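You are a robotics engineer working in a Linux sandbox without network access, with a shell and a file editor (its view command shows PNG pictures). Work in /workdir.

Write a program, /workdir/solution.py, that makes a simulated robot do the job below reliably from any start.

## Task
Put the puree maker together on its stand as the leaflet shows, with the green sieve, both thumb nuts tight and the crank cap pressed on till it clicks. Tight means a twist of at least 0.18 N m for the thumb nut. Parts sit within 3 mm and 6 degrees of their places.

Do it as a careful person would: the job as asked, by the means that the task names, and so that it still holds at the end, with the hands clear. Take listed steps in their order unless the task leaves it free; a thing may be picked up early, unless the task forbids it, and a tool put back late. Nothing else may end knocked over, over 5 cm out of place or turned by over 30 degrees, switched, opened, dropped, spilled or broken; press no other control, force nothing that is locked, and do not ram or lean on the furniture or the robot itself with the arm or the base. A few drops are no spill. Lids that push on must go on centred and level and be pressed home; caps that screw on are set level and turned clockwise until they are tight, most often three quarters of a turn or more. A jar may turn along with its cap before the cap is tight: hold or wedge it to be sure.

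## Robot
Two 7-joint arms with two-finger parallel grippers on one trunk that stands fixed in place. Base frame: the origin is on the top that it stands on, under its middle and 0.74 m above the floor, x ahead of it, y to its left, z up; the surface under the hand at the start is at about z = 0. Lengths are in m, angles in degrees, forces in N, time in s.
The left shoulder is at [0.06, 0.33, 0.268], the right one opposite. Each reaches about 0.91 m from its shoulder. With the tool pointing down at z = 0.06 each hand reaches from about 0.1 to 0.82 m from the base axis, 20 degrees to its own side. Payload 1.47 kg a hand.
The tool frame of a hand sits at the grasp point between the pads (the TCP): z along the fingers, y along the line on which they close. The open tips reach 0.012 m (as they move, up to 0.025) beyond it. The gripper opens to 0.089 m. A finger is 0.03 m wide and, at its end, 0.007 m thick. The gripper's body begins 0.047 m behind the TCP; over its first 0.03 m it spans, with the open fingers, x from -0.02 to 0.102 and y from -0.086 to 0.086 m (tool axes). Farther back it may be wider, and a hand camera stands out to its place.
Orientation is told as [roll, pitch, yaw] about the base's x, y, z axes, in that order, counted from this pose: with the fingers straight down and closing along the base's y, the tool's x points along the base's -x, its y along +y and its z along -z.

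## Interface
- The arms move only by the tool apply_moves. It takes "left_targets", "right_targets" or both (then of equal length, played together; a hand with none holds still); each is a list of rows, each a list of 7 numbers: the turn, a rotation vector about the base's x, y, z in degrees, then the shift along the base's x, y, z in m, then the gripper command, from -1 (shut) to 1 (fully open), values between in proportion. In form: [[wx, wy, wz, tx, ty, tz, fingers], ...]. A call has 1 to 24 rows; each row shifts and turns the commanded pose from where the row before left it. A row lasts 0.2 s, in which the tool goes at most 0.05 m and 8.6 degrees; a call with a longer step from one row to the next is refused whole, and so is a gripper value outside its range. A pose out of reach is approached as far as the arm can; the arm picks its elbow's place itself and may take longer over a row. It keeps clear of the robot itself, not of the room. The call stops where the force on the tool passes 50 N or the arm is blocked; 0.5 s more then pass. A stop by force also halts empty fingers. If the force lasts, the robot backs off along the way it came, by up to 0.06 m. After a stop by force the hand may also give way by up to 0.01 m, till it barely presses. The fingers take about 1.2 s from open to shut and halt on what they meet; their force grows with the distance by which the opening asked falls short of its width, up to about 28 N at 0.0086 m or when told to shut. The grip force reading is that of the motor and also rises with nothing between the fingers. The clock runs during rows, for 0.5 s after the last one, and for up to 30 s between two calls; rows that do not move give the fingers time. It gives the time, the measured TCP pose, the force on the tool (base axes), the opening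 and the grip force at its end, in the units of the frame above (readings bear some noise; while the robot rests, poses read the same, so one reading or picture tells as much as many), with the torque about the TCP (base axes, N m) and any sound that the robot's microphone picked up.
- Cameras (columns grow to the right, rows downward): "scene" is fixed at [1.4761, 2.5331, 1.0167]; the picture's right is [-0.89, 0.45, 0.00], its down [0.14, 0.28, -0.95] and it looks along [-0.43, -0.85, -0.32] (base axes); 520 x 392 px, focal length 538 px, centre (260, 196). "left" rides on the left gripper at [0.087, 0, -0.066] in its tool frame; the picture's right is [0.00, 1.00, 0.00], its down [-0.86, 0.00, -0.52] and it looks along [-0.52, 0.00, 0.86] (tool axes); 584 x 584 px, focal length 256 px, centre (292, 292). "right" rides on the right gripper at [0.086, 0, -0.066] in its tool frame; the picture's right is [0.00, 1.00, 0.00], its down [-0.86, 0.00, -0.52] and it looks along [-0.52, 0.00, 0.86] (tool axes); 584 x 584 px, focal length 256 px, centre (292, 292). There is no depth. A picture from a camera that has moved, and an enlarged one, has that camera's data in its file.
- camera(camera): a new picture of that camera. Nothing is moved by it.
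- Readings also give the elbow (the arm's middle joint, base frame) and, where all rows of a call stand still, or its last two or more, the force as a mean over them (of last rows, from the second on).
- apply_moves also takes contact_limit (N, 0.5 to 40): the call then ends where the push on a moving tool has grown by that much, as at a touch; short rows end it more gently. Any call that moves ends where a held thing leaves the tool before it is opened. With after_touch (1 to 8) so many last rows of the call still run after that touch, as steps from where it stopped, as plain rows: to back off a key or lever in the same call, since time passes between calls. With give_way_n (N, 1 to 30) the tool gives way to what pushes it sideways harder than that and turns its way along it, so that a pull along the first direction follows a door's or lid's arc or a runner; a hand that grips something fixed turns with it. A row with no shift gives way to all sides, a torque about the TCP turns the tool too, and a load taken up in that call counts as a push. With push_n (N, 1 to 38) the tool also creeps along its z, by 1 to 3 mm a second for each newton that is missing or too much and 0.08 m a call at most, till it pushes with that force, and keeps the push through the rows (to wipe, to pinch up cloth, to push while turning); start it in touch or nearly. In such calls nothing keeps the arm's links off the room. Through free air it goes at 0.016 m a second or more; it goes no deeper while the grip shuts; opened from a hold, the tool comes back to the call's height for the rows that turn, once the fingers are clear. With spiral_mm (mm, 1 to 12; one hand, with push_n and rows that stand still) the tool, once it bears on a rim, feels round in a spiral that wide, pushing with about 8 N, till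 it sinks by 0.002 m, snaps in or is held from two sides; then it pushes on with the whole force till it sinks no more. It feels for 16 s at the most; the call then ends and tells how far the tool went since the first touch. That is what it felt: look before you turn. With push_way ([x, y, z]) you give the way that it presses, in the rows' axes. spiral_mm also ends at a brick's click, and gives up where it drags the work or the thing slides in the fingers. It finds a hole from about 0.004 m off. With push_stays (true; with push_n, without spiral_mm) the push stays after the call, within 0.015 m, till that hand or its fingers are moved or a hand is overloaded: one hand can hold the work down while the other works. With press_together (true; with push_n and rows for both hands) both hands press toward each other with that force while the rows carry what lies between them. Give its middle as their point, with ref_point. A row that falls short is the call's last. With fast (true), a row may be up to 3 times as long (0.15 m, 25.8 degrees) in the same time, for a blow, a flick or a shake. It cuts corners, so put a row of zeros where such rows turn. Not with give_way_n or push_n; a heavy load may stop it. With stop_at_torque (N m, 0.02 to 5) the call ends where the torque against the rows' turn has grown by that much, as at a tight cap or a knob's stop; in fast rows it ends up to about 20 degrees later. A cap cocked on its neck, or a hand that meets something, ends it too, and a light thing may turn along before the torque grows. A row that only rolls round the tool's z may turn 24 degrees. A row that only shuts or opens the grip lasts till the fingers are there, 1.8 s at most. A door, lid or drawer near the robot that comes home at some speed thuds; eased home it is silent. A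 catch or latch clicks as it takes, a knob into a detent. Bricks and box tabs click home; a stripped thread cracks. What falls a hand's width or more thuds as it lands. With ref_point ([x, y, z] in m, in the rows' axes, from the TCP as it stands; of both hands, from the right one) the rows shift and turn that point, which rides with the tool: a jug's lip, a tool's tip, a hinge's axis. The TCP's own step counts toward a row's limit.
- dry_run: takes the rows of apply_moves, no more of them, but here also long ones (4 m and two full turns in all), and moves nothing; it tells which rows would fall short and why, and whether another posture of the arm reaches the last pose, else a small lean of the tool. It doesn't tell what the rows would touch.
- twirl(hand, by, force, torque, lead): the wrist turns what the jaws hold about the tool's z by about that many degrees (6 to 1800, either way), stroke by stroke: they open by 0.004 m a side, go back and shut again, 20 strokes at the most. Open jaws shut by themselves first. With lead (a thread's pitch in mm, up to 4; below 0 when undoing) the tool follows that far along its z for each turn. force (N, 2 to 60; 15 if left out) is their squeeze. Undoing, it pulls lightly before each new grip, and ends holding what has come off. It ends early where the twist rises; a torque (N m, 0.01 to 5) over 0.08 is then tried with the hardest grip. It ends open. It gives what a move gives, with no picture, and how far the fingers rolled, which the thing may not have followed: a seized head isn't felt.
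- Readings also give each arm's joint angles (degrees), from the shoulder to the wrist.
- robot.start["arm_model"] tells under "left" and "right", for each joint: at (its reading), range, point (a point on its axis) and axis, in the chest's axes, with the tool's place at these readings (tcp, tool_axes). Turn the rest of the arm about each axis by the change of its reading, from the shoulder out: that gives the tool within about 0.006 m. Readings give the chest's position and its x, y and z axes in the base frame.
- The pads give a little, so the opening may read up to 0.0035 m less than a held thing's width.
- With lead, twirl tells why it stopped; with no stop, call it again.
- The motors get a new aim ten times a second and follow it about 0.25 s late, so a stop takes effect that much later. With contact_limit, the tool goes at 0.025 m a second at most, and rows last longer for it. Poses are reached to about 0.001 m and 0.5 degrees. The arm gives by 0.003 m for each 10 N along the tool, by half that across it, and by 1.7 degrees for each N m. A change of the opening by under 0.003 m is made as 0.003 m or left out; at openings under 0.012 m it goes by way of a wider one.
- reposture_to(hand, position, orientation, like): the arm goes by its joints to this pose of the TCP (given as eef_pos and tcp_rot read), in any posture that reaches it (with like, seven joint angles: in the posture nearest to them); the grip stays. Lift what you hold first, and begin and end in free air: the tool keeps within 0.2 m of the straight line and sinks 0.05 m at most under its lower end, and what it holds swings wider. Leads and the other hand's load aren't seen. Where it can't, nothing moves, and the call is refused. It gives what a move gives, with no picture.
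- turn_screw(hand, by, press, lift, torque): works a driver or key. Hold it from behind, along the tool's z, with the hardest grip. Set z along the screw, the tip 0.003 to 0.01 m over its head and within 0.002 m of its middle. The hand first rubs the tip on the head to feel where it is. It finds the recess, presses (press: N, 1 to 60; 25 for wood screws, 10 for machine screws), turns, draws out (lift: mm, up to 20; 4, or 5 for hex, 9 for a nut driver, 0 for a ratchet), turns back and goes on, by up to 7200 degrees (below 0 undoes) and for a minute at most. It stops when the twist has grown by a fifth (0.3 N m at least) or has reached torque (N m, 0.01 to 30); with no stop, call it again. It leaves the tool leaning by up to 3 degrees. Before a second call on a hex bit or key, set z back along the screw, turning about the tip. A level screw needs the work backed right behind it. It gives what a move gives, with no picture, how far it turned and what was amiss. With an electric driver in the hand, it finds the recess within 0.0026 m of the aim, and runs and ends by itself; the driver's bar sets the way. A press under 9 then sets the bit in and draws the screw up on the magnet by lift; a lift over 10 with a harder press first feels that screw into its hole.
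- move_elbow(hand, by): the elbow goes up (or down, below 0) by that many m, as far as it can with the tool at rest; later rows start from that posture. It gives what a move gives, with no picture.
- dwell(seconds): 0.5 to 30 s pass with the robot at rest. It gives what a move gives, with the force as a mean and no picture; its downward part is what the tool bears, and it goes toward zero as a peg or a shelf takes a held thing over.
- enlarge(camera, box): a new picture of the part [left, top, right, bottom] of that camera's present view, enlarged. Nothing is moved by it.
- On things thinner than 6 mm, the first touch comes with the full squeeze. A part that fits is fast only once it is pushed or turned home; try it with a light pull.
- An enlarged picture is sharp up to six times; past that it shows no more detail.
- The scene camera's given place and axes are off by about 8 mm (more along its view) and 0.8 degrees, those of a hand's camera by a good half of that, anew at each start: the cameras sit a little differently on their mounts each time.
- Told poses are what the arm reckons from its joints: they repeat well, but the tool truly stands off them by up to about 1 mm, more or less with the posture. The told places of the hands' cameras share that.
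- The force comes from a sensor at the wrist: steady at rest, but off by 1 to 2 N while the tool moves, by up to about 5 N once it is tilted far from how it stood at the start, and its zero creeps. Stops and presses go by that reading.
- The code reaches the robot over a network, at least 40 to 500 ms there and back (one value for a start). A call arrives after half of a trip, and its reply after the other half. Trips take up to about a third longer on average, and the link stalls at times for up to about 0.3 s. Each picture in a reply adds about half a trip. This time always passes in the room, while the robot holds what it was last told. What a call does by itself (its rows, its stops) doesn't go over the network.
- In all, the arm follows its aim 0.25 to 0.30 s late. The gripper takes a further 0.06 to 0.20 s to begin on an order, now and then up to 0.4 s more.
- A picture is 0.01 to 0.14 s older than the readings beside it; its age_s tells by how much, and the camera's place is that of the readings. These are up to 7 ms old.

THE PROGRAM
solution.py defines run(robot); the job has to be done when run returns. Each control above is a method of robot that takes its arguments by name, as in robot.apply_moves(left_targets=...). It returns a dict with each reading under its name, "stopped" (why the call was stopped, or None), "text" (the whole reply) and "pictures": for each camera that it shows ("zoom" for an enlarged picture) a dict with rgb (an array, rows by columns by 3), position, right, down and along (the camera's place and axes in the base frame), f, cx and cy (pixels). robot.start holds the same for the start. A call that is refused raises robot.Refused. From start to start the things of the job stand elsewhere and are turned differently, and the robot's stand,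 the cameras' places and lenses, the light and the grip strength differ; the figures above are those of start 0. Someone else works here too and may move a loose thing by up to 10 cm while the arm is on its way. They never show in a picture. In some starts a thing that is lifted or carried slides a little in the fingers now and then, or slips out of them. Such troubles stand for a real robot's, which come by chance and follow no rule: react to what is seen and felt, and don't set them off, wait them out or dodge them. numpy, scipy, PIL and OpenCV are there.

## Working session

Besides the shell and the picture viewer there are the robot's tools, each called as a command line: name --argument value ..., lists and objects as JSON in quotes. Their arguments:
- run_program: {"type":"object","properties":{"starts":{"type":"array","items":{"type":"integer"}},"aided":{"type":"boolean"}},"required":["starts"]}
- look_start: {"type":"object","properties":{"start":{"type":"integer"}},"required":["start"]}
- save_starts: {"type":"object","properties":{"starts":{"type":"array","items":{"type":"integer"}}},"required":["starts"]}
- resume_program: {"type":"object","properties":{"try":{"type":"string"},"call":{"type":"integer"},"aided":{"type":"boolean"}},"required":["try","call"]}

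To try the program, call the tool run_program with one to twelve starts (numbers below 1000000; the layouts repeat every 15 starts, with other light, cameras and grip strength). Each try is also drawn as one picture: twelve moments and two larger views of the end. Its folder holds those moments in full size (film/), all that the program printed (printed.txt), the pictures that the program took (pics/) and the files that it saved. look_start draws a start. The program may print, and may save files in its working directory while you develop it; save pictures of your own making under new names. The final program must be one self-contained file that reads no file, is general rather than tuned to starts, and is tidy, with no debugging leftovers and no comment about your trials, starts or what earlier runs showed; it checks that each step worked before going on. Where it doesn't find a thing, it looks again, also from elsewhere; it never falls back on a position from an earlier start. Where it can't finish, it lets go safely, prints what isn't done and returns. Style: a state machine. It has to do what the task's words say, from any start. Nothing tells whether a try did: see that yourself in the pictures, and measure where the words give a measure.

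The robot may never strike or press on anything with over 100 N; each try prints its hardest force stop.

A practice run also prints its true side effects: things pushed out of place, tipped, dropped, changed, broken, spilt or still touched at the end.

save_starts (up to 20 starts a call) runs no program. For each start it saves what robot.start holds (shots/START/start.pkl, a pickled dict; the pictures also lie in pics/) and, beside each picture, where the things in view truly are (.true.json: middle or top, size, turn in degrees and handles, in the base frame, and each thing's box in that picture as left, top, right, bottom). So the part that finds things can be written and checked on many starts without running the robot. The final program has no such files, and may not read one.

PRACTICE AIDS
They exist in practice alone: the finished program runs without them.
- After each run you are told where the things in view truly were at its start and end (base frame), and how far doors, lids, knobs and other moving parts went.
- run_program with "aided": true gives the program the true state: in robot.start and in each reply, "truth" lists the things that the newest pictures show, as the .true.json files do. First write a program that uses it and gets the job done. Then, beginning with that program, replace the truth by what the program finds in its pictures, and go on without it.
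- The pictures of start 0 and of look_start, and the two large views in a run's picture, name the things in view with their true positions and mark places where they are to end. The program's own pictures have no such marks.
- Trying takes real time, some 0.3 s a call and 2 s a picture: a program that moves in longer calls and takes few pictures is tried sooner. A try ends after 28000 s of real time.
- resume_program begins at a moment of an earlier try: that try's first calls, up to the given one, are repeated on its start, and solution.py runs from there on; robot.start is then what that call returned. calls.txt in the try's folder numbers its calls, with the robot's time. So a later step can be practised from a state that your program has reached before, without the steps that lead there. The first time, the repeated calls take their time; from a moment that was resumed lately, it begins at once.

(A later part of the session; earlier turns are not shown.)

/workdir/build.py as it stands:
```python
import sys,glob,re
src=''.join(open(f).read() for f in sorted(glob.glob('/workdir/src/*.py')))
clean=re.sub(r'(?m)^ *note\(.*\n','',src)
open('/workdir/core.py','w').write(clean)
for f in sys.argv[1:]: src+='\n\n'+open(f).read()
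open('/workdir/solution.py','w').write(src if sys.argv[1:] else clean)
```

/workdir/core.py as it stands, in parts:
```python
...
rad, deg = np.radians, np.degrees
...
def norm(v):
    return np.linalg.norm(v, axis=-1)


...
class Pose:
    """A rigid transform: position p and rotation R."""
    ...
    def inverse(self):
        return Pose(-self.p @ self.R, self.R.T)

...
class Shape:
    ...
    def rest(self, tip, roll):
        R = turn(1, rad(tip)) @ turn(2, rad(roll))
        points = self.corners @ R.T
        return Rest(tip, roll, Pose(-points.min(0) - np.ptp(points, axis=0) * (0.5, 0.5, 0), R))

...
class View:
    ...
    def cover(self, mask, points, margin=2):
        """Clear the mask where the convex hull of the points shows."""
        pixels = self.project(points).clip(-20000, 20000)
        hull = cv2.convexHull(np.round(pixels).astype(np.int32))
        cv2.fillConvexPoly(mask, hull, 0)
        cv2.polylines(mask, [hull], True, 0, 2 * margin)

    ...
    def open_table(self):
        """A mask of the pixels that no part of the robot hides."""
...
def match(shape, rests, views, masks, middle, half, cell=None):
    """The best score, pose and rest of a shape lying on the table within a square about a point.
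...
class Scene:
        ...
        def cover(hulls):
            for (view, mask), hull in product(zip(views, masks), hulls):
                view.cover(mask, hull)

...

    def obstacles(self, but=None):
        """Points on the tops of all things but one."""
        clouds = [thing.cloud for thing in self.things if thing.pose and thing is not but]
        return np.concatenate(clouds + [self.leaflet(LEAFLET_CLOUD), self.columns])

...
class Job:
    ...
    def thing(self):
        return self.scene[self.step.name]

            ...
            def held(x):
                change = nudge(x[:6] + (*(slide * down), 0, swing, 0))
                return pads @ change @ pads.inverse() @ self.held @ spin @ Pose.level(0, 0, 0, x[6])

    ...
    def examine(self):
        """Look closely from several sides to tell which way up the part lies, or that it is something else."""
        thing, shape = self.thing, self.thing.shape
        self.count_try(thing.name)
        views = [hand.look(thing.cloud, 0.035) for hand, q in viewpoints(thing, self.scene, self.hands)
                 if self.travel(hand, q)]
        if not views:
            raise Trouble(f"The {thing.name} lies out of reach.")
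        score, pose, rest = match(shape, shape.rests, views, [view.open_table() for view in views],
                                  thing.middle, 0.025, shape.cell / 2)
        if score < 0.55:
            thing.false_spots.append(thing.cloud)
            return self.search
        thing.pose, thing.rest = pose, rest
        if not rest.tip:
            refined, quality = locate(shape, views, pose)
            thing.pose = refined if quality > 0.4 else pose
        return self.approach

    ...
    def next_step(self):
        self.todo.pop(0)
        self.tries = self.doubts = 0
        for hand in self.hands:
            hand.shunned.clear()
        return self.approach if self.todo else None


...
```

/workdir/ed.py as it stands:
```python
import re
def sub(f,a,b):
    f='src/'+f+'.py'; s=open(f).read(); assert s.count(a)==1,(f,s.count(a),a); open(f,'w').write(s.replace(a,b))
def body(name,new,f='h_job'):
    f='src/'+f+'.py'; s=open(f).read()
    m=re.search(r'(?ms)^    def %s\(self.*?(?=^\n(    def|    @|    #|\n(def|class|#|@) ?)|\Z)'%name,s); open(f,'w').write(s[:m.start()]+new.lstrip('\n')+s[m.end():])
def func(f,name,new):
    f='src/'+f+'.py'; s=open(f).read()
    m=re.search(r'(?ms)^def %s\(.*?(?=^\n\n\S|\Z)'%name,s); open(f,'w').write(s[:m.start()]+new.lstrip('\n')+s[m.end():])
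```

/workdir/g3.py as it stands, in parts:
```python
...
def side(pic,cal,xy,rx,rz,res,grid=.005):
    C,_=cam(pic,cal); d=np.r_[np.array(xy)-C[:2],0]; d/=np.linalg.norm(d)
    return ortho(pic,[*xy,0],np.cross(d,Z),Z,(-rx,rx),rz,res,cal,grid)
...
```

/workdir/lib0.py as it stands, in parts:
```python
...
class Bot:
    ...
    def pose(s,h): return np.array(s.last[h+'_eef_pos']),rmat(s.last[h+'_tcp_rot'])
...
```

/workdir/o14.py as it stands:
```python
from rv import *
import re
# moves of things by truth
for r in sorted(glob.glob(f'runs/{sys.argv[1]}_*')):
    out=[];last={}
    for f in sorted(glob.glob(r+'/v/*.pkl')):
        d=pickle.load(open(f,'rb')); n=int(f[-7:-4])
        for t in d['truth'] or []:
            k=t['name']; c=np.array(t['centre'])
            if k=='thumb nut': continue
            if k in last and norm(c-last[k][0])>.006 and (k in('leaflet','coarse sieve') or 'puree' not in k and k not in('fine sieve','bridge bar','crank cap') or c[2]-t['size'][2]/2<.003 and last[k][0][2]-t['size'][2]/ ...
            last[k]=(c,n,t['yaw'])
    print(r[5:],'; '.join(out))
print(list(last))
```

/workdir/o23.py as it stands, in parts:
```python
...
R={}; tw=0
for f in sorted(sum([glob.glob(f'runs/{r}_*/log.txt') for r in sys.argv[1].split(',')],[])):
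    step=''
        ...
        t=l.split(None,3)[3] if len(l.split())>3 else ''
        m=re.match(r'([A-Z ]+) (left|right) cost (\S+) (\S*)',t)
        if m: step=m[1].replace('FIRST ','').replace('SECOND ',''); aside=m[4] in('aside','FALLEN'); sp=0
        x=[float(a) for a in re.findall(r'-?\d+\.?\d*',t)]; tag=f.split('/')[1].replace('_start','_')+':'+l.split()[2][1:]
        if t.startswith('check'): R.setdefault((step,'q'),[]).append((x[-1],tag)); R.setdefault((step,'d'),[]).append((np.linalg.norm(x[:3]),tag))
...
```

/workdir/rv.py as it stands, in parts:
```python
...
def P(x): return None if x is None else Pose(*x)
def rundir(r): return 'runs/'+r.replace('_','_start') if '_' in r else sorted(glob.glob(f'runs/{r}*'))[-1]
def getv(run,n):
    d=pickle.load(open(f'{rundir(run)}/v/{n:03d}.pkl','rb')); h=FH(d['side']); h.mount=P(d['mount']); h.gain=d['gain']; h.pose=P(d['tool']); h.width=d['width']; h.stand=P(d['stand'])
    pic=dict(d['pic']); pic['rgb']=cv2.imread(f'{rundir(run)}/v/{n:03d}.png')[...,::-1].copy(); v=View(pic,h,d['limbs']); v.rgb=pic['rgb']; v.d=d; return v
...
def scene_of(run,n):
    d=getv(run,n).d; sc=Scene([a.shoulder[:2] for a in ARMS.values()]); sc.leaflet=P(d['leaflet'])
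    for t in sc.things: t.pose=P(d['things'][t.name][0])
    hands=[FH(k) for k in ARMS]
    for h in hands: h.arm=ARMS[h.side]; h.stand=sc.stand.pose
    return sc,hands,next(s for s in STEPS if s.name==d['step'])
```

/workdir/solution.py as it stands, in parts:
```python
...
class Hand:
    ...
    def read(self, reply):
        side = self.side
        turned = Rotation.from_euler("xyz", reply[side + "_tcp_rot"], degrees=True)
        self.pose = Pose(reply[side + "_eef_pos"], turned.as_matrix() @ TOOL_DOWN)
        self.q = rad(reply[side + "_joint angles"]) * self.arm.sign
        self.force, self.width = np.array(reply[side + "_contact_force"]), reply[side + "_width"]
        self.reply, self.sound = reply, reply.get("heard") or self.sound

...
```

View /workdir/tmp/a.png

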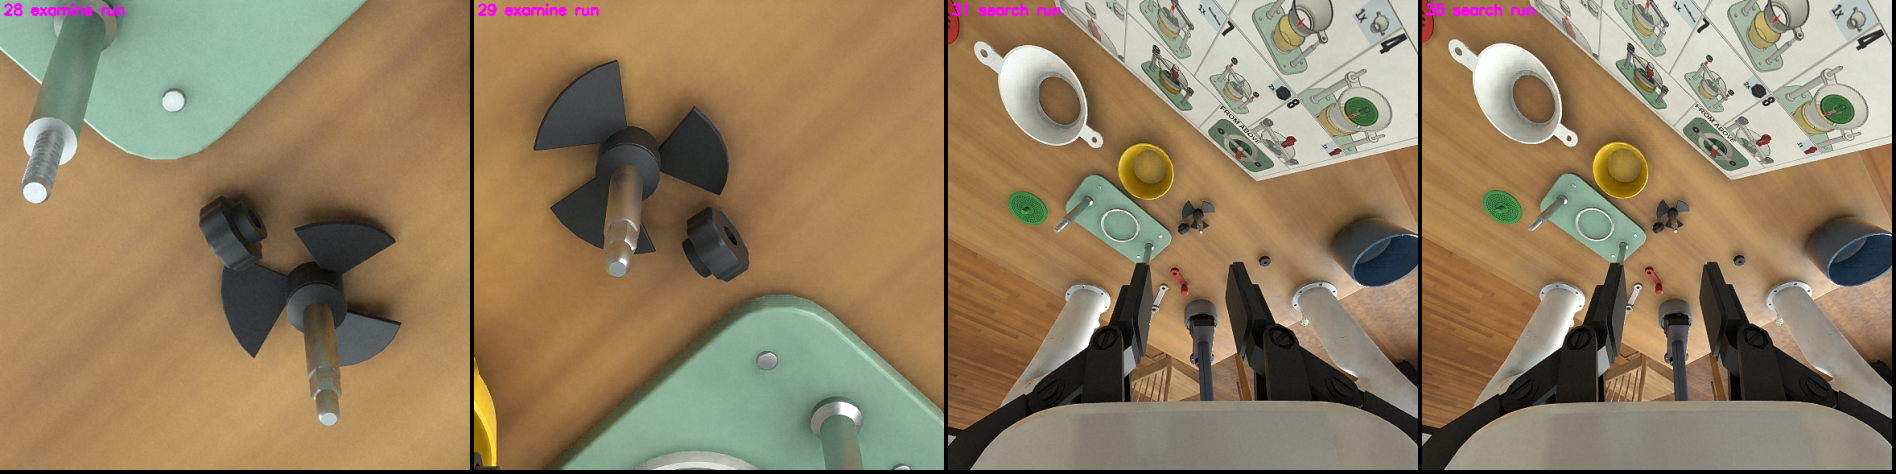

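```bash
cd /workdir && python3 - <<'E'
from ed import *
sub('e_scene','''    def obstacles(self, but=None):''','''    def unlike(self, thing, view):
        """A mask of the pixels that neither the robot nor another thing of the same colour takes up."""
        mask = view.open_table()
        for other in self.things:
            if other.pose and other is not thing and other.shape.colour == thing.shape.colour:
                for hull in other.hulls:
                    view.cover(mask, hull)
        return mask

    def obstacles(self, but=None):''')
sub('h_job','''views, [view.open_table() for view in views],
                                  thing.middle''','''views, [self.scene.unlike(thing, view) for view in views],
                                  thing.middle''')
sub('h_job','''        return self.approach if self.todo else None
''','''        if not self.todo:
            return None
        return self.examine if self.thing.rest.tip else self.approach
''')
E
python3 build.py; cat > tmp/x.py <<'E'
import sys,re; sys.path.insert(0,'.')
from rv import *
np.set_printoptions(precision=0)
NM={'green sieve':'fine sieve','first thumb nut':'thumb nut','second thumb nut':'thumb nut','bowl':'puree bowl','hopper':'puree hopper','paddle':'puree paddle','crank':'puree crank'}
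n_=0
for run in sys.argv[1:]:
  for l in open(rundir(run)+'/log.txt'):
    m=re.match(r'\d+s c\d+ v(\d+) +EXAMINE (\d)',l)
    if not m: continue
    n,k=int(m[1]),int(m[2]); vs=[getv(run,i) for i in range(n-k+1,n+1)]; sc,hands,st=scene_of(run,n); th=sc[st.name]; th.rest=None; sh=th.shape
    T=[t for v in vs for t in v.d['truth'] if t['name']==NM.get(st.name,st.name)]
    if not T: continue
    T=min(T,key=lambda t:norm(np.array(t['centre'])-th.middle)); out=[]
    for mk in ([v.open_table() for v in vs],[sc.unlike(th,v) for v in vs]):
        s,p,r=match(sh,sh.rests,vs,mk,th.middle,.025,sh.cell/2); out.append((round(float(s),2),r.tip,int(norm((p(r.pose.inverse().p)-T['centre'])[:2])*1e3)))
    n_+=1
    if out[0]!=out[1]: print(run,n,st.name,T['tilt'],out)
print(n_)
E
python3 tmp/x.py 020_41 020_44 020_48 017_0 017_9 > tmp/x1.txt & python3 tmp/x.py 016_0 016_2 016_5 016_7 016_14; wait; cat tmp/x1.txt
```

```text
44
020_41 30 first thumb nut 90 [(0.8, 90, 2), (0.81, 90, 2)]
020_41 34 first thumb nut 90 [(0.8, 90, 2), (0.81, 90, 2)]
020_41 42 first thumb nut 90 [(0.86, 90, 2), (0.84, 90, 1)]
020_41 46 first thumb nut 90 [(0.82, 90, 2), (0.83, 90, 2)]
020_41 58 first thumb nut 90 [(0.84, 90, 1), (0.83, 90, 1)]
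020_41 62 first thumb nut 90 [(0.82, 90, 2), (0.83, 90, 2)]
28
```

```bash
cd /workdir && python3 - <<'E'
from ed import *
import re
s=open('src/e_scene.py').read(); s=re.sub(r'(?s)    def unlike.*?return mask\n\n','',s,1); open('src/e_scene.py','w').write(s)
sub('h_job','[self.scene.unlike(thing, view) for view in views]','[view.open_table() for view in views]')
E
python3 build.py && awk 'length>120{print FILENAME": "FNR": "length}' solution.py; diff solution.py tmp/clean_v6.py | head -70; cp solution.py tmp/clean_v7.py; python3 build.py t_dev.py
```

```text
751c751
<     """One arm with its gripper and camera, its latest readings and sound, and the postures that did not work out."""
---
>     """One arm with its gripper and camera, its latest readings, and the postures that did not work out."""
757c757
<         self.shunned, self.sound = [], None
---
>         self.shunned = []
769c769
<         self.reply, self.sound = reply, reply.get("heard") or self.sound
---
>         self.reply = reply
1200,1201c1200
<         self.views, self.set_aside = [], []
<         self.plan = self.held = None
---
>         self.views, self.plan, self.held = [], None, None
1387,1389c1386
<         if self.thing.pose is None:
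<             return self.search
<         plan = Planner(self.step, self.scene, self.hands).best()
---
>         plan = self.thing.pose and Planner(self.step, self.scene, self.hands).best()
1391c1388
<             return self.make_room
---
>             return self.search
1401,1416d1397
<     def make_room(self):
<         """No grasp fits the part: first set aside a neighbour, each at most once, else look at it again."""
<         def gap(step):
<             other = self.scene[step.name]
<             if other is self.thing or other.pose is None or other.mounted or other in self.set_aside:
<                 return np.inf
<             return norm(other.cloud - self.thing.middle).min()
< 
<         for step in sorted(STEPS, key=gap):
<             aside = replace(step, yaws=())
<             if gap(step) < 0.1 and Planner(aside, self.scene, self.hands).best():
<                 self.set_aside.append(self.scene[step.name])
<                 self.todo.insert(0, aside)
<                 return self.approach
<         return self.search if self.step.yaws else self.next_step
< 
1553d1533
<             hand.sound = None
1584a1565
>         clicked = bool(hand.reply.get("heard"))
1586c1567
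<         if hand.sound:
---
>         if clicked:
1619,1621c1600
<         if not self.todo:
<             return None
<         return self.examine if self.thing.rest.tip else self.approach
---
>         return self.approach if self.todo else None
<stdin>:3: DeprecationWarning: 'count' is passed as positional argument
```

run_program --starts '[41,45,54,57,46,47,49,50,51,52,53,56]' --aided true

```text
start 41: the program ran to its end; ended at 836 s after 342 calls; force stops 0; side effects: none; picture: runs/021_start41/film.png
truly, at the start (base frame, m): puree bowl middle [0.434, 0.118, 0.026], turned -146.0 degrees; puree hopper middle [0.545, 0.264, 0.025], turned -131.0 degrees; fine sieve middle [0.345, 0.397, 0.009], turned 51.0 degrees; puree paddle middle [0.331, 0.02, 0.044], turned 34.0 degrees; bridge bar middle [0.024, 0.139, 0.008], turned -22.0 degrees; puree crank middle [0.138, 0.062, 0.02], turned -151.0 degrees; thumb nut middle [0.199, -0.157, 0.009], turned 94.0 degrees; leaflet middle [0.609, 0.007, 0.133], turned -127.0 degrees; coarse sieve middle [0.661, 0.421, 0.009], turned -135.0 degrees
truly, at the end (base frame, m): puree bowl middle [0.306, 0.194, 0.038], turned -130.0 degrees; puree hopper middle [0.307, 0.194, 0.093], turned 45.0 degrees; fine sieve middle [0.307, 0.195, 0.08], turned 4.0 degrees; puree paddle middle [0.309, 0.196, 0.118], turned 104.0 degrees; bridge bar middle [0.307, 0.195, 0.126], turned 45.0 degrees; puree crank middle [0.282, 0.202, 0.156], turned 164.0 degrees; thumb nut middle [0.247, 0.134, 0.134], turned 88.0 degrees; thumb nut middle [0.368, 0.255, 0.134], turned 166.0 degrees; crank cap middle [0.308, 0.195, 0.16], turned -108.0 degrees
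The puree maker is assembled.

start 45: the program ran to its end; ended at 962 s after 483 calls; force stops 0; side effects: none; picture: runs/021_start45/film.png
truly, at the start (base frame, m): puree bowl middle [0.314, 0.38, 0.026], turned -173.0 degrees; puree hopper middle [0.495, 0.289, 0.025], turned -141.0 degrees; fine sieve middle [0.417, 0.519, 0.009], turned -38.0 degrees; puree paddle middle [0.209, 0.256, 0.044], turned 144.0 degrees; bridge bar middle [0.276, -0.131, 0.008], turned -47.0 degrees; puree crank middle [0.057, 0.093, 0.02], turned 144.0 degrees; thumb nut middle [0.299, 0.061, 0.009], turned -39.0 degrees; thumb nut middle [0.175, 0.153, 0.009], turned -40.0 degrees; crank cap middle [0.135, 0.118, 0.01], turned 51.0 degrees; leaflet middle [0.555, -0.036, 0.133], turned -141.0 degrees
truly, at the end (base frame, m): puree bowl middle [0.309, 0.194, 0.038], turned 141.0 degrees; puree hopper middle [0.308, 0.194, 0.093], turned -135.0 degrees; fine sieve middle [0.308, 0.194, 0.08], turned -86.0 degrees; puree paddle middle [0.31, 0.196, 0.118], turned 105.0 degrees; bridge bar middle [0.308, 0.194, 0.126], turned 45.0 degrees; puree crank middle [0.283, 0.201, 0.156], turned 165.0 degrees; thumb nut middle [0.247, 0.134, 0.134], turned -99.0 degrees; crank cap middle [0.308, 0.194, 0.16], turned 34.0 degrees
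The puree maker is assembled.

start 54: the program ran to its end; ended at 1121 s after 511 calls; force stops 0; side effects: none; picture: runs/021_start54/film.png
truly, at the start (base frame, m): puree bowl middle [0.272, 0.357, 0.026], turned -111.0 degrees; puree hopper middle [0.52, 0.219, 0.025], turned -134.0 degrees; fine sieve middle [0.43, 0.538, 0.009], turned 97.0 degrees; puree paddle middle [0.206, -0.066, 0.044], turned -91.0 degrees; bridge bar middle [0.342, -0.073, 0.008], turned 58.0 degrees; puree crank middle [0.177, 0.228, 0.02], turned 57.0 degrees; thumb nut middle [0.371, 0.105, 0.009], turned 117.0 degrees; leaflet middle [0.595, -0.032, 0.133], turned -134.0 degrees; coarse sieve middle [0.661, 0.421, 0.009], turned -135.0 degrees
truly, at the end (base frame, m): puree bowl middle [0.309, 0.193, 0.038], turned -157.0 degrees; puree hopper middle [0.308, 0.194, 0.093], turned -135.0 degrees; fine sieve middle [0.308, 0.195, 0.08], turned 37.0 degrees; puree paddle middle [0.308, 0.193, 0.118], turned -14.0 degrees; bridge bar middle [0.307, 0.195, 0.126], turned 45.0 degrees; puree crank middle [0.282, 0.202, 0.156], turned 166.0 degrees; thumb nut middle [0.368, 0.255, 0.134], turned -180.0 degrees; crank cap middle [0.307, 0.195, 0.16], turned 10.0 degrees
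The hopper slipped out of the fingers.
The puree maker is assembled.

start 57: the program ran to its end; ended at 944 s after 368 calls; force stops 0; side effects: none; picture: runs/021_start57/film.png
truly, at the start (base frame, m): puree bowl middle [0.171, -0.224, 0.026], turned -139.0 degrees; puree hopper middle [0.277, -0.023, 0.025], turned 75.0 degrees; fine sieve middle [0.091, -0.11, 0.009], turned -56.0 degrees; puree paddle middle [0.488, -0.23, 0.044], turned 4.0 degrees; bridge bar middle [0.382, -0.445, 0.008], turned 128.0 degrees; puree crank middle [0.597, -0.309, 0.02], turned 166.0 degrees; thumb nut middle [0.415, -0.159, 0.009], turned -42.0 degrees; thumb nut middle [0.311, -0.312, 0.009], turned 122.0 degrees; crank cap middle [0.697, -0.269, 0.01], turned 32.0 degrees; leaflet middle [0.569, 0.014, 0.133], turned -44.0 degrees
truly, at the end (base frame, m): puree bowl middle [0.301, -0.186, 0.038], turned -126.0 degrees; puree hopper middle [0.301, -0.188, 0.093], turned 135.0 degrees; fine sieve middle [0.301, -0.187, 0.08], turned -10.0 degrees; puree paddle middle [0.303, -0.187, 0.118], turned 78.0 degrees; bridge bar middle [0.3, -0.187, 0.126], turned 135.0 degrees; puree crank middle [0.295, -0.214, 0.156], turned -102.0 degrees; thumb nut middle [0.24, -0.127, 0.134], turned 2.0 degrees; thumb nut middle [0.361, -0.247, 0.134], turned 161.0 degrees; crank cap middle [0.301, -0.188, 0.16], turned 63.0 degrees
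The puree maker is assembled.

start 46: the program ran to its end; ended at 1188 s after 472 calls; force stops 0; side effects: none; picture: runs/021_start46/film.png
truly, at the start (base frame, m): puree bowl middle [0.104, -0.128, 0.026], turned 87.0 degrees; puree hopper middle [0.287, -0.029, 0.025], turned -115.0 degrees; fine sieve middle [0.223, -0.292, 0.009], turned 65.0 degrees; puree paddle middle [0.456, -0.222, 0.044], turned -158.0 degrees; bridge bar middle [0.459, -0.451, 0.008], turned -79.0 degrees; puree crank middle [0.539, -0.302, 0.02], turned -128.0 degrees; thumb nut middle [0.633, -0.351, 0.009], turned 162.0 degrees; thumb nut middle [0.445, -0.075, 0.009], turned -76.0 degrees; crank cap middle [0.395, -0.135, 0.01], turned 54.0 degrees; leaflet middle [0.503, 0.08, 0.133], turned -45.0 degrees
truly, at the end (base frame, m): puree hopper middle [0.301, -0.187, 0.093], turned -45.0 degrees; fine sieve middle [0.301, -0.188, 0.08], turned 108.0 degrees; puree paddle middle [0.299, -0.186, 0.118], turned -164.0 degrees; bridge bar middle [0.301, -0.187, 0.126], turned -45.0 degrees; puree crank middle [0.295, -0.213, 0.156], turned -104.0 degrees; thumb nut middle [0.361, -0.247, 0.134], turned 72.0 degrees; thumb nut middle [0.24, -0.127, 0.134], turned -119.0 degrees; crank cap middle [0.301, -0.187, 0.16], turned 52.0 degrees
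The puree maker is assembled.

start 47: the program ran to its end; ended at 761 s after 325 calls; force stops 0; side effects: none; picture: runs/021_start47/film.png
truly, at the start (base frame, m): puree bowl middle [0.336, 0.438, 0.026], turned -8.0 degrees; puree hopper middle [0.526, 0.31, 0.025], turned -124.0 degrees; fine sieve middle [0.473, 0.505, 0.009], turned -8.0 degrees; puree paddle middle [0.266, 0.02, 0.044], turned 32.0 degrees; bridge bar middle [0.093, 0.021, 0.008], turned -44.0 degrees; puree crank middle [0.159, 0.17, 0.02], turned -155.0 degrees; thumb nut middle [0.282, -0.165, 0.009], turned 80.0 degrees; thumb nut middle [0.353, 0.049, 0.009], turned 89.0 degrees; crank cap middle [0.398, 0.098, 0.01], turned 150.0 degrees; leaflet middle [0.628, 0.006, 0.133], turned -139.0 degrees
truly, at the end (base frame, m): puree bowl middle [0.309, 0.195, 0.038], turned -68.0 degrees; puree hopper middle [0.307, 0.194, 0.093], turned 45.0 degrees; fine sieve middle [0.308, 0.194, 0.08], turned -54.0 degrees; puree paddle middle [0.308, 0.192, 0.118], turned -16.0 degrees; bridge bar middle [0.308, 0.194, 0.126], turned 45.0 degrees; puree crank middle [0.282, 0.202, 0.156], turned 164.0 degrees; thumb nut middle [0.247, 0.134, 0.134], turned 76.0 degrees; crank cap middle [0.307, 0.195, 0.16], turned 163.0 degrees
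The puree maker is assembled.

start 49: the program ran to its end; ended at 777 s after 301 calls; force stops 0; side effects: none; picture: runs/021_start49/film.png
truly, at the start (base frame, m): puree bowl middle [0.36, -0.065, 0.026], turned -165.0 degrees; puree hopper middle [0.238, 0.072, 0.025], turned -44.0 degrees; fine sieve middle [0.099, -0.165, 0.009], turned -111.0 degrees; puree paddle middle [0.435, -0.308, 0.044], turned 172.0 degrees; bridge bar middle [0.303, -0.456, 0.008], turned 157.0 degrees; puree crank middle [0.478, -0.434, 0.02], turned -26.0 degrees; thumb nut middle [0.177, -0.297, 0.009], turned -109.0 degrees; thumb nut middle [0.541, -0.199, 0.009], turned -16.0 degrees; crank cap middle [0.586, -0.225, 0.01], turned 162.0 degrees; leaflet middle [0.547, 0.043, 0.133], turned -49.0 degrees
truly, at the end (base frame, m): puree bowl middle [0.301, -0.187, 0.038], turned -168.0 degrees; puree hopper middle [0.301, -0.188, 0.093], turned -45.0 degrees; fine sieve middle [0.3, -0.188, 0.08], turned -81.0 degrees; puree paddle middle [0.298, -0.187, 0.118], turned -164.0 degrees; bridge bar middle [0.3, -0.188, 0.126], turned 135.0 degrees; puree crank middle [0.293, -0.214, 0.156], turned -104.0 degrees; thumb nut middle [0.24, -0.127, 0.134], turned -117.0 degrees; thumb nut middle [0.361, -0.248, 0.134], turned 176.0 degrees; crank cap middle [0.3, -0.188, 0.16], turned -179.0 degrees
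The puree maker is assembled.

start 50: the program ran to its end; ended at 915 s after 363 calls; force stops 0; side effects: none; picture: runs/021_start50/film.png
truly, at the start (base frame, m): puree bowl middle [0.439, 0.361, 0.026], turned -140.0 degrees; puree hopper middle [0.543, 0.266, 0.025], turned -133.0 degrees; fine sieve middle [0.511, 0.506, 0.009], turned -92.0 degrees; puree paddle middle [0.244, 0.033, 0.044], turned -21.0 degrees; bridge bar middle [0.171, -0.088, 0.008], turned 142.0 degrees; puree crank middle [0.097, 0.141, 0.02], turned 90.0 degrees; thumb nut middle [0.314, 0.32, 0.009], turned 1.0 degrees; thumb nut middle [0.428, 0.184, 0.009], turned 124.0 degrees; crank cap middle [0.331, 0.095, 0.01], turned -166.0 degrees; leaflet middle [0.556, 0.007, 0.133], turned -135.0 degrees
truly, at the end (base frame, m): puree bowl middle [0.308, 0.194, 0.038], turned 117.0 degrees; puree hopper middle [0.308, 0.195, 0.093], turned 45.0 degrees; fine sieve middle [0.308, 0.195, 0.08], turned -137.0 degrees; puree paddle middle [0.308, 0.192, 0.118], turned -16.0 degrees; bridge bar middle [0.307, 0.194, 0.126], turned -135.0 degrees; puree crank middle [0.282, 0.202, 0.156], turned 164.0 degrees; thumb nut middle [0.247, 0.134, 0.134], turned -99.0 degrees; thumb nut middle [0.368, 0.255, 0.134], turned 109.0 degrees; crank cap middle [0.308, 0.195, 0.16], turned -120.0 degrees
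The puree maker is assembled.

start 51: the program ran to its end; ended at 791 s after 308 calls; force stops 0; side effects: none; picture: runs/021_start51/film.png
truly, at the start (base frame, m): puree bowl middle [0.395, -0.084, 0.026], turned -130.0 degrees; puree hopper middle [0.238, 0.05, 0.025], turned 146.0 degrees; fine sieve middle [0.004, -0.141, 0.009], turned 23.0 degrees; puree paddle middle [0.49, -0.166, 0.044], turned -110.0 degrees; bridge bar middle [0.354, -0.421, 0.008], turned 13.0 degrees; puree crank middle [0.627, -0.266, 0.02], turned -166.0 degrees; thumb nut middle [0.195, -0.234, 0.009], turned -29.0 degrees; thumb nut middle [0.483, -0.327, 0.009], turned 166.0 degrees; crank cap middle [0.52, -0.466, 0.01], turned -74.0 degrees; leaflet middle [0.535, 0.082, 0.133], turned -39.0 degrees
truly, at the end (base frame, m): puree bowl middle [0.3, -0.189, 0.038], turned -145.0 degrees; puree hopper middle [0.3, -0.187, 0.093], turned 135.0 degrees; fine sieve middle [0.3, -0.187, 0.08], turned -128.0 degrees; puree paddle middle [0.298, -0.186, 0.118], turned -165.0 degrees; bridge bar middle [0.3, -0.188, 0.126], turned 135.0 degrees; puree crank middle [0.292, -0.213, 0.156], turned -105.0 degrees; thumb nut middle [0.24, -0.127, 0.134], turned -132.0 degrees; thumb nut middle [0.361, -0.247, 0.134], turned 141.0 degrees; crank cap middle [0.3, -0.188, 0.16], turned -32.0 degrees
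The puree maker is assembled.

start 52: the program ran to its end; ended at 896 s after 388 calls; force stops 0; side effects: none; picture: runs/021_start52/film.png
truly, at the start (base frame, m): puree bowl middle [0.018, -0.194, 0.026], turned -23.0 degrees; puree hopper middle [0.24, -0.024, 0.025], turned 57.0 degrees; fine sieve middle [0.105, 0.05, 0.009], turned 44.0 degrees; puree paddle middle [0.225, -0.414, 0.044], turned -24.0 degrees; bridge bar middle [0.59, -0.508, 0.008], turned -60.0 degrees; puree crank middle [0.302, -0.472, 0.02], turned -129.0 degrees; thumb nut middle [0.243, -0.267, 0.009], turned 132.0 degrees; thumb nut middle [0.373, -0.348, 0.009], turned -179.0 degrees; crank cap middle [0.426, -0.229, 0.01], turned 89.0 degrees; leaflet middle [0.609, -0.03, 0.133], turned -42.0 degrees
truly, at the end (base frame, m): puree bowl middle [0.302, -0.187, 0.038], turned -8.0 degrees; puree hopper middle [0.301, -0.188, 0.093], turned 135.0 degrees; fine sieve middle [0.3, -0.187, 0.08], turned 60.0 degrees; puree paddle middle [0.302, -0.186, 0.118], turned 76.0 degrees; bridge bar middle [0.3, -0.187, 0.126], turned -45.0 degrees; puree crank middle [0.293, -0.213, 0.156], turned -104.0 degrees; thumb nut middle [0.24, -0.127, 0.134], turned 139.0 degrees; thumb nut middle [0.361, -0.248, 0.134], turned 157.0 degrees; crank cap middle [0.3, -0.187, 0.16], turned 117.0 degrees
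The puree maker is assembled.

start 53: the program ran to its end; ended at 763 s after 324 calls; force stops 0; side effects: none; picture: runs/021_start53/film.png
truly, at the start (base frame, m): puree bowl middle [0.024, 0.21, 0.026], turned -93.0 degrees; puree hopper middle [0.258, 0.25, 0.025], turned 89.0 degrees; fine sieve middle [0.124, 0.48, 0.009], turned 11.0 degrees; puree paddle middle [0.241, -0.046, 0.044], turned -66.0 degrees; bridge bar middle [0.056, -0.205, 0.008], turned 5.0 degrees; puree crank middle [0.241, -0.193, 0.02], turned -92.0 degrees; thumb nut middle [0.147, -0.101, 0.009], turned -28.0 degrees; thumb nut middle [0.362, 0.055, 0.009], turned -121.0 degrees; crank cap middle [0.329, -0.189, 0.01], turned 99.0 degrees; stoneware crock middle [0.55, -0.345, 0.043], turned -90.0 degrees; coarse sieve middle [0.27, 0.515, 0.009], turned -90.0 degrees
truly, at the end (base frame, m): puree bowl middle [0.181, 0.105, 0.038], turned 13.0 degrees; puree hopper middle [0.181, 0.105, 0.093], turned 90.0 degrees; fine sieve middle [0.18, 0.105, 0.08], turned -64.0 degrees; puree paddle middle [0.179, 0.103, 0.118], turned -90.0 degrees; bridge bar middle [0.18, 0.105, 0.126], turned -90.0 degrees; puree crank middle [0.157, 0.091, 0.157], turned -150.0 degrees; thumb nut middle [0.18, 0.19, 0.134], turned -72.0 degrees; thumb nut middle [0.18, 0.02, 0.134], turned -180.0 degrees; crank cap middle [0.18, 0.105, 0.16], turned 101.0 degrees
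The puree maker is assembled.

start 56: the program ran to its end; ended at 845 s after 342 calls; force stops 0; side effects: none; picture: runs/021_start56/film.png
truly, at the start (base frame, m): puree bowl middle [0.434, 0.118, 0.026], turned -146.0 degrees; puree hopper middle [0.545, 0.264, 0.025], turned -131.0 degrees; fine sieve middle [0.345, 0.397, 0.009], turned 51.0 degrees; puree paddle middle [0.331, 0.02, 0.044], turned 34.0 degrees; bridge bar middle [0.024, 0.139, 0.008], turned -22.0 degrees; puree crank middle [0.138, 0.062, 0.02], turned -151.0 degrees; thumb nut middle [0.199, -0.157, 0.009], turned 94.0 degrees; thumb nut middle [0.189, 0.287, 0.009], turned -158.0 degrees; crank cap middle [0.115, -0.083, 0.01], turned -94.0 degrees; leaflet middle [0.609, 0.007, 0.133], turned -127.0 degrees
truly, at the end (base frame, m): puree bowl middle [0.306, 0.195, 0.038], turned -131.0 degrees; puree hopper middle [0.308, 0.194, 0.093], turned 45.0 degrees; fine sieve middle [0.307, 0.194, 0.08], turned 6.0 degrees; puree paddle middle [0.308, 0.193, 0.118], turned -12.0 degrees; bridge bar middle [0.307, 0.195, 0.126], turned 45.0 degrees; puree crank middle [0.281, 0.2, 0.156], turned 168.0 degrees; thumb nut middle [0.247, 0.134, 0.134], turned 82.0 degrees; thumb nut middle [0.368, 0.255, 0.134], turned -175.0 degrees; crank cap middle [0.307, 0.195, 0.16], turned -108.0 degrees
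The puree maker is assembled.
```

```bash
cd /workdir; python3 sm.py 021; python3 o14.py 021; grep -l 'hardest press' runs/02[01]*/log.txt; grep -h -o "hardest press[^}]*" runs/02[01]*/log.txt | sort | uniq -c; cp -r src tmp/src_v7
```

```text
== 021_41 OK first@15 shun pick; bowl@25 held 0.92 -3.7 0.95 0.06 -0.03 -1.1 -0.74; paddle@45 REFUSED reposture_to it found no way there; nothing moved x2; paddle@45 shun pick; paddle@45 REFUSED reposture_to it found no way there; nothing moved x2; paddle@45 shun pick; bar@50 apply_moves  {'the left tool went since the first touch': [-0.0001, 0.0023, -0.0013]}; bar@50 sp; first@56 held 0.35 0 0 0 0 0 0; first@56 sp -6mm; second@58 shun pick; second@63 apply_moves  {'the left tool went since the first touch': [0.0001, 0.0003, -0.0004]}; second@63 sp -4mm
== 021_45 OK paddle@15 shun pick x2; paddle@18 hover [-0.59 0.89] -0.27 0.44; second@23 shun pick x2; second@26 blocked [1.8 0.26 -35.9] [-0.12 -0.08 10.3] [0.10 0.00 0.00]; sieve@47 down [0.00 0.00] 0.00 0.00; sieve@48 mv green sieve; first@68 blocked [0.81 -1.1 -6.1] [-0.08 0.06 0.03] [0.10 -0.20 1.2]; second@85 sp; cap@99 shun place
== 021_46 OK sieve@15 shun pick; bowl@25 carried False 0.05; bowl@26 held 0.84 1.2 0.5 9.6 0.24 -0.54 -0.61; hopper@32 sp 9mm; hopper@33 held 0.65 -2.6 1.6 3.3 -1.1 -3.8 1.8; hopper@33 sp 16mm x2; hopper@34 put back; hopper@42 held 0.7 -3 -1.7 3.7 1 -0.59 2.5; hopper@42 sp 22mm x3; hopper@44 put back; hopper@52 held 0.71 -0.01 0.63 6.1 -0.18 0.2 -2.7; hopper@52 sp; hopper@53 check -0.19 0.01 0.06 0.36 x3; hopper@55 put back; hopper@56 held 0.35 0 0 0 0 0 0 x2; sieve@69 sp; bar@81 sp; second@92 carried False 0.03; second@93 sp; crank@99 sp; cap@104 held 0.54 1.9 1.5 -3.8 -0.31 -3.8 0.03; cap@111 sp -4mm
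== 021_47 OK cap@79 sp -4mm
== 021_49 OK first@15 shun pick; first@56 sp
== 021_50 OK cap@30 held 0.35 -0.55 0.26 -0.26 -0.08 -0.12 0.07 x2; second@74 REFUSED reposture_to it found no way there; nothing moved x2; second@74 shun pick; second@74 REFUSED reposture_to it found no way there; nothing moved x2; second@74 shun pick
== 021_51 OK second@61 sp
== 021_52 OK first@15 shun pick; cap@25 held 0.39 -0.42 1.6 -0.02 0.09 -0.26 -0.06; hopper@38 sp 5mm; hopper@39 held 0.65 -6.3 -1.6 1.9 1 -6.2 -0.12; hopper@39 sp 4mm; hopper@40 held 0.62 -5.7 -0.27 -1.7 -0.02 -4.8 0.86; hopper@40 sp 5mm; hopper@40 put back; hopper@41 held 0.35 0 0 0 0 0 0 x2; bar@66 sp; first@72 sp; second@78 sp
== 021_53 OK paddle@35 down [-0.60 0.20] -1.2 0.00; paddle@36 mv paddle; bar@43 shun pick
== 021_54 OK crank@15 shun pick; hopper@28 mv green sieve; hopper@32 held 0.82 -2.5 -1.2 4 0.76 -2.3 -3.3 x2; hopper@33 sp -21mm; hopper@34 check -2.7 2.2 1.3 0.44; hopper@36 put back; hopper@37 carried False 0.17; hopper@43 held 0.35 0 0 0 0 0 0 x2; hopper@44 sp 12mm; hopper@44 apply_moves stopped in row 8 (left hand): the held thing left the tool; the commanded pose is now the measur; hopper@45 held 0.35 0 0 0 0 0 0; hopper@45 LOST [0.34 0.14 0.13] 0.00; hopper@45 put back; hopper@50 apply_moves  {'the right forearm leant on something, up to 6 N': ''}; hopper@53 sp -11mm; paddle@64 held 0.57 -0.13 -0.13 7 0.12 -0.01 1.4; bar@71 sp; first@83 sp; crank@95 sp; cap@98 hover [5.8 2.1] 0.00 0.89; cap@99 down [-0.13 -0.15] 0.00 0.32 x3; cap@106 held 0.35 0 0 0 0 0 0 x2; cap@109 shun pick
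== 021_56 OK first@15 shun pick; paddle@45 REFUSED reposture_to it found no way there; nothing moved x2; paddle@45 shun pick; paddle@45 REFUSED reposture_to it found no way there; nothing moved x2; paddle@45 shun pick; bar@50 sp; first@57 sp; second@59 shun pick
== 021_57 OK bowl@22 blocked [1.2 -0.44 -15.9] [0.00 0.10 -0.10] [0.30 -0.10 1.7]; bowl@23 mv bowl; hopper@34 sp -4mm; hopper@35 REFUSED reposture_to it found no way there; nothing moved x2; hopper@35 shun pick; hopper@35 REFUSED reposture_to it found no way there; nothing moved x2; hopper@35 shun pick; bar@51 carried False 0.03; bar@52 sp; first@64 sp; crank@75 carried False 0.03; cap@82 sp -4mm
021_start41 
021_start45 sieve v46-47 [ 48. -73.] -2
021_start46 
021_start47 
021_start49 
021_start50 
021_start51 
021_start52 
021_start53 paddle v34-35 [ 86. -11.] 3
021_start54 sieve v20-21 [-65.  20.] -1
021_start56 
021_start57 bowl v22-23 [ 37. -60.] -2
['puree bowl', 'puree hopper', 'fine sieve', 'puree paddle', 'bridge bar', 'puree crank', 'crank cap', 'leaflet', 'coarse sieve', 'stoneware crock']
```

```bash
cd /workdir && cat > o25.py <<'E'
from rv import *
import re
np.set_printoptions(precision=1)
rows=[]
for f in sorted(sum([glob.glob(f'runs/{r}_*/log.txt') for r in sys.argv[1].split(',')],[])):
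    step='';fresh=0; run=f.split('/')[1].replace('_start','_'); L=open(f).read().split('\n')
    for i,l in enumerate(L):
        t=l.split(None,3)[3] if len(l.split())>3 else ''
        m=re.match(r'([A-Z ]+) (left|right) cost (\S+) (\S*)',t)
        if m: step=m[1]; aside=m[4] in('aside','FALLEN'); fresh=1; side=m[2]
        if t.startswith('put back'): aside=True
        x=[float(a) for a in re.findall(r'-?\d+\.?\d*',t)]
        if t.startswith('held'): held=x; n=int(l.split()[2][1:])
        if t.startswith('touch') and step==sys.argv[2] and not aside and fresh:
            fresh=0; v=getv(run,n); g=P(v.d['goal']); H=P(v.d['held']); tl=H.inverse()
            sp=[k for k in L[i+1:i+3] if 'SPIRAL' in k]; sp=np.array([float(a) for a in re.findall(r'-?\d+\.?\d*',sp[0].split('SPIRAL')[1])][:3]) if sp else None
            cam=np.sign((tl@Pose((.087,0,0))).p[0])
            rows.append((x[2]>2,int(run.split('_')[1])%15,f"{run:7s} L{int(run.split('_')[1])%15:<2d} {side[0]} way{deg(np.arctan2(tl.p[1],tl.p[0])):4.0f} cam{cam:+.0f} q{held[1]:.2f} n{held[-1]:.0f} touch{np.array(x[:3])@g.R} "+(f'sp{sp@g.R}' if sp is not None else '')))
for r in sorted(rows): print(r[2])
E
python3 o25.py 012,014,015,016,019,020,021 HOPPER
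```

```text
019_15  L0  l way -91 cam-1 q0.72 n4 touch[ 0.7  0.8 -0.7] 
021_45  L0  l way -91 cam-1 q0.75 n4 touch[ 0.4  0.3 -0.1] 
020_31  L1  l way-105 cam-1 q0.58 n22 touch[-0.3  0.1 -0.4] 
021_46  L1  l way -75 cam+1 q0.79 n4 touch[-0.2  0.2 -0.6] 
014_2   L2  l way  74 cam+1 q0.71 n4 touch[-1.2  0.2  0.1] 
015_2   L2  l way  74 cam+1 q0.78 n4 touch[ 0.1 -0.4 -0.2] 
016_2   L2  l way  74 cam+1 q0.74 n4 touch[ 0.4 -0.3 -0.7] 
020_32  L2  l way  75 cam+1 q0.71 n4 touch[-0.1 -0.6 -1.1] 
021_47  L2  l way  76 cam+1 q0.67 n22 touch[ 0.6 -0.3 -0.9] 
012_33  L3  l way -90 cam-1 q0.70 n4 touch[ 0.2 -0.5  0.9] 
020_48  L3  l way -90 cam-1 q0.75 n4 touch[0.7 0.4 0.5] 
020_34  L4  l way-106 cam-1 q0.89 n4 touch[-0.2  0.2 -0.4] 
021_49  L4  l way-105 cam-1 q0.78 n4 touch[-0.1  0.2 -0.7] 
012_20  L5  l way  75 cam+1 q0.73 n4 touch[-0.5 -0.  -1.3] 
016_5   L5  l way  75 cam+1 q0.63 n22 touch[-0.5  0.  -1.5] 
020_35  L5  l way 104 cam-1 q0.74 n4 touch[-0.1 -0.3 -2.2] 
021_50  L5  l way  75 cam+1 q0.80 n4 touch[-0.2 -0.5 -0.4] 
012_21  L6  l way-105 cam-1 q0.71 n4 touch[-0.5 -0.1 -0.5] 
020_36  L6  l way-104 cam-1 q0.54 n22 touch[-0.2 -0.1 -1.1] 
021_51  L6  l way-105 cam-1 q0.77 n4 touch[-0.3  0.3 -0.6] 
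020_37  L7  r way -91 cam+1 q0.75 n4 touch[ 0.5 -0.3  0.5] 
021_52  L7  l way -76 cam-1 q0.88 n4 touch[ 0.8  0.6 -1. ] 
020_38  L8  l way-105 cam+1 q0.90 n4 touch[ 0.2  0.8 -0.5] 
021_53  L8  l way -89 cam+1 q0.85 n4 touch[ 0.   0.3 -0.5] 
012_24  L9  l way  76 cam+1 q0.78 n4 touch[-0.4 -0.5 -1.1] 
019_24  L9  r way-102 cam+1 q0.87 n4 touch[-2.1  2.2 -0.2] 
012_25  L10 r way 107 cam-1 q0.65 n64 touch[ 1.1 -1.3 -0.8] 
012_26  L11 l way 104 cam+1 q0.65 n64 touch[-0.2 -1.  -1.4] 
021_41  L11 l way  74 cam+1 q0.76 n4 touch[-1.  -0.7 -1.3] 
021_56  L11 l way  74 cam+1 q0.62 n22 touch[ 0.1 -1.  -0.8] 
012_27  L12 r way -91 cam-1 q0.72 n4 touch[-0.6 -0.7 -1.1] 
020_43  L13 l way-104 cam+1 q0.71 n4 touch[-0.7 -0.7  1. ] 
012_29  L14 l way  74 cam+1 q0.72 n4 touch[ 0.2 -0.2 -0.4] 
016_14  L14 l way  74 cam+1 q0.73 n4 touch[ 0.  -0.1 -0.1] 
020_44  L14 l way  75 cam+1 q0.80 n4 touch[ 0.4 -0.4 -1.3] 
016_0   L0  l way-105 cam-1 q0.72 n4 touch[ 0.4 -0.1 28.9] sp[ 0.1  1.5 -8.9]
021_46  L1  l way -76 cam-1 q0.71 n22 touch[-0.3  0.5 24.1] sp[-2.4  1.6 -0.7]
021_46  L1  r way -87 cam+1 q0.70 n22 touch[-1.1  0.1 27.2] sp[-0.9  0.2 21.6]
021_46  L1  r way -90 cam-1 q0.72 n4 touch[ 1.5  1.8 31.7] sp[ 0.1 -1.2  9.2]
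020_35  L5  l way  76 cam+1 q0.67 n22 touch[ 0.3 -0.4 27.4] sp[-1.  -1.4  6.3]
012_22  L7  r way -88 cam-1 q0.81 n4 touch[ 2.8  1.9 17.2] sp[ 2.7  2.4 -9.6]
016_7   L7  r way -90 cam+1 q0.88 n4 touch[-0.4 -0.3 27.8] sp[-1.8  0.3 -9.2]
021_52  L7  r way -87 cam+1 q0.74 n4 touch[-1.4  0.2 26.6] sp[-1.7 -0.3  5.3]
016_9   L9  r way-106 cam+1 q0.95 n4 touch[ 0.7  1.2 24.5] sp[3.  1.4 1.8]
021_54  L9  l way  75 cam+1 q0.35 n22 touch[-0.7  0.8 21.8] sp[-0.2  2.3 12.2]
021_54  L9  r way-108 cam-1 q0.44 n22 touch[ 1.4 -0.  22.9] sp[  1.5  -0.2 -10.8]
021_54  L9  r way-110 cam+1 q0.72 n22 touch[ 2.3  0.1 14.9] sp[  1.4  -3.  -21.2]
020_40  L10 r way 105 cam-1 q0.77 n4 touch[-0.   0.8 29.2] sp[  1.7   1.5 -10.7]
019_12  L12 r way -90 cam-1 q0.64 n22 touch[-0.7  1.3 28.4] sp[-2.   1.9 -6.1]
021_57  L12 r way -92 cam-1 q0.81 n4 touch[ 2.5  1.1 29. ] sp[ 3.   2.3 -3.5]
012_28  L13 l way-107 cam+1 q0.92 n4 touch[ 0.8  0.8 22.7] sp[ 3.3  1.7 -5.3]
014_13  L13 l way-104 cam+1 q0.84 n4 touch[-1.2  0.5 28.1] sp[-0.7  0.7 -3.5]
015_13  L13 l way-105 cam+1 q0.72 n4 touch[ 0.1 -1.   2.7] sp[ 0.1 -1.8 -8.2]
```

```bash
cd /workdir && python3 - <<'E'
import glob,re
for run in '016_0 020_35 012_22 016_7 021_52 020_40 019_12 021_57 012_28 014_13 019_24 020_37 021_46'.split():
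    L=open(f'runs/{run.replace("_","_start")}/log.txt').read().split('\n'); on=0; out=[]
    for l in L:
        t=l.split(None,3)[3] if len(l.split())>3 else ''
        if re.match(r'[A-Z ]+ (left|right) cost',t):
            on=t.startswith('HOPPER')
            if on and not out: out.append(t.split(' 0 ')[-1])
        if on and re.match('held|check',t): out.append(t.replace('held 0.00','h').replace('check','CHK'))
    print(run,' | '.join(out[:3]+out[-1:]))
E
```

```text
016_0 [-40 32 22 106 10 65 130] [-47 6 7 127 9 74 105] () | h38 0.79 [0.24 -0.05 0.03] [-0.11 -0.32 -0.58] 4 | h38 0.72 [-0.44 0.03 -0.00] [-0.03 -0.51 0.12] 4 | CHK [-0.56 0.63 0.24] [0.04 -0.22 0.19] 0.79
020_35 [78 29 -68 145 -2 14 -15] [-48 6 8 127 9 74 105] () | h40 0.62 [-0.80 0.13 0.11] [0.09 -1.0 0.07] 22 | h40 0.67 [1.0 1.2 2.0] [-1.0 0.79 -0.05] 22 | CHK [-0.05 0.60 -0.14] [-0.17 -0.25 -0.32] 0.71
012_22 [34 6 2 142 37 49 -50] [21 8 16 125 -6 76 -95] () | h49 0.48 [-0.55 0.84 -0.43] [-0.49 -1.7 2.4] 64 | h49 0.81 [-0.63 0.19 -0.05] [-0.08 1.1 -1.9] 4 | CHK [0.17 1.0 0.26] [0.21 -0.05 -0.21] 0.80
016_7 [38 6 -2 143 37 49 -50] [24 8 13 125 -6 76 -95] () | h47 0.86 [-1.1 0.14 0.14] [-0.12 0.42 0.68] 4 | h47 0.88 [-0.43 -0.28 0.03] [0.12 -0.61 -0.31] 4 | CHK [-0.25 0.59 0.20] [0.50 -0.02 -0.31] 0.79
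021_52 [31 6 4 143 36 49 -50] [22 8 15 125 -6 76 -95] () | h44 0.77 [-0.21 0.39 0.18] [-0.08 0.19 2.0] 4 | h48 0.74 [-0.44 -0.25 0.00] [0.11 0.07 0.03] 4 | CHK [0.18 -0.56 0.19] [0.10 0.29 0.51] 0.77
020_40 [31 48 22 89 3 21 50] [21 36 35 95 10 60 -15] () | h40 0.73 [-0.99 0.64 0.22] [-0.23 0.48 0.78] 4 | h40 0.77 [-0.28 0.20 -0.02] [0.05 -0.30 -0.18] 4 | CHK [0.22 -0.05 0.22] [-0.08 0.16 -0.37] 0.80
019_12 [7 20 29 126 15 56 130] [22 8 14 125 -6 76 85] () | h48 0.71 [0.08 0.22 -0.11] [-0.15 0.31 -0.35] 4 | h48 0.64 [-0.03 1.1 2.1] [-0.70 -0.65 0.83] 22 | CHK [0.21 0.12 0.20] [-0.02 0.08 -0.01] 0.79
021_57 [8 20 28 125 15 56 130] [20 8 16 125 -6 76 85] () | h49 0.84 [0.46 0.76 -0.32] [-0.45 0.21 -0.90] 4 | h49 0.81 [0.08 0.04 0.07] [-0.03 0.04 -0.02] 4 | CHK [-0.66 0.26 0.11] [0.22 0.01 -0.22] 0.86
012_28 [-18 18 10 124 -1 67 -85] [-4 5 -35 130 -9 73 -110] () | h40 0.92 [-0.83 -0.62 -0.15] [0.26 -1.6 -1.8] 4 | h40 0.92 [-0.07 -0.24 0.00] [0.12 -0.04 0.07] 4 | CHK [0.78 1.0 0.27] [-0.01 0.08 -0.57] 0.80
014_13 [-17 18 9 124 -1 67 -85] [-4 5 -35 129 -9 73 -110] () | h39 0.90 [-1.5 -0.12 -0.01] [0.06 -0.06 -0.10] 4 | h36 0.84 [-0.58 0.31 0.01] [-0.09 0.76 3.6] 4 | CHK [0.18 0.16 0.09] [0.09 -0.19 -0.56] 0.87
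019_24 [21 60 27 64 7 57 0] [2 26 53 120 12 34 10] () | h41 0.85 [0.54 -0.94 -0.40] [0.36 -0.04 1.6] 4 | h41 0.87 [0.00 0.09 0.08] [-0.05 -0.24 -0.27] 4 | CHK [0.72 0.27 1.1] [-0.00 0.20 0.06] 0.80
020_37 [33 6 3 143 36 49 -50] [20 8 17 125 -6 76 -95] () | h46 0.84 [-0.56 -1.3 -0.70] [0.75 0.03 -0.97] 4 | h46 0.75 [0.06 0.09 -0.05] [0.10 0.06 -0.02] 4 | CHK [-0.30 -0.00 0.09] [0.34 0.03 0.23] 0.87
021_46 [13 16 19 130 24 54 130] [22 8 15 125 -6 76 85] () | h48 0.80 [-0.79 1.5 -0.61] [-0.74 -0.23 0.35] 4 | h48 0.72 [-0.18 0.09 0.01] [-0.01 -0.37 0.20] 4 | CHK [0.15 -0.21 0.38] [0.14 -0.18 -0.37] 0.84
```

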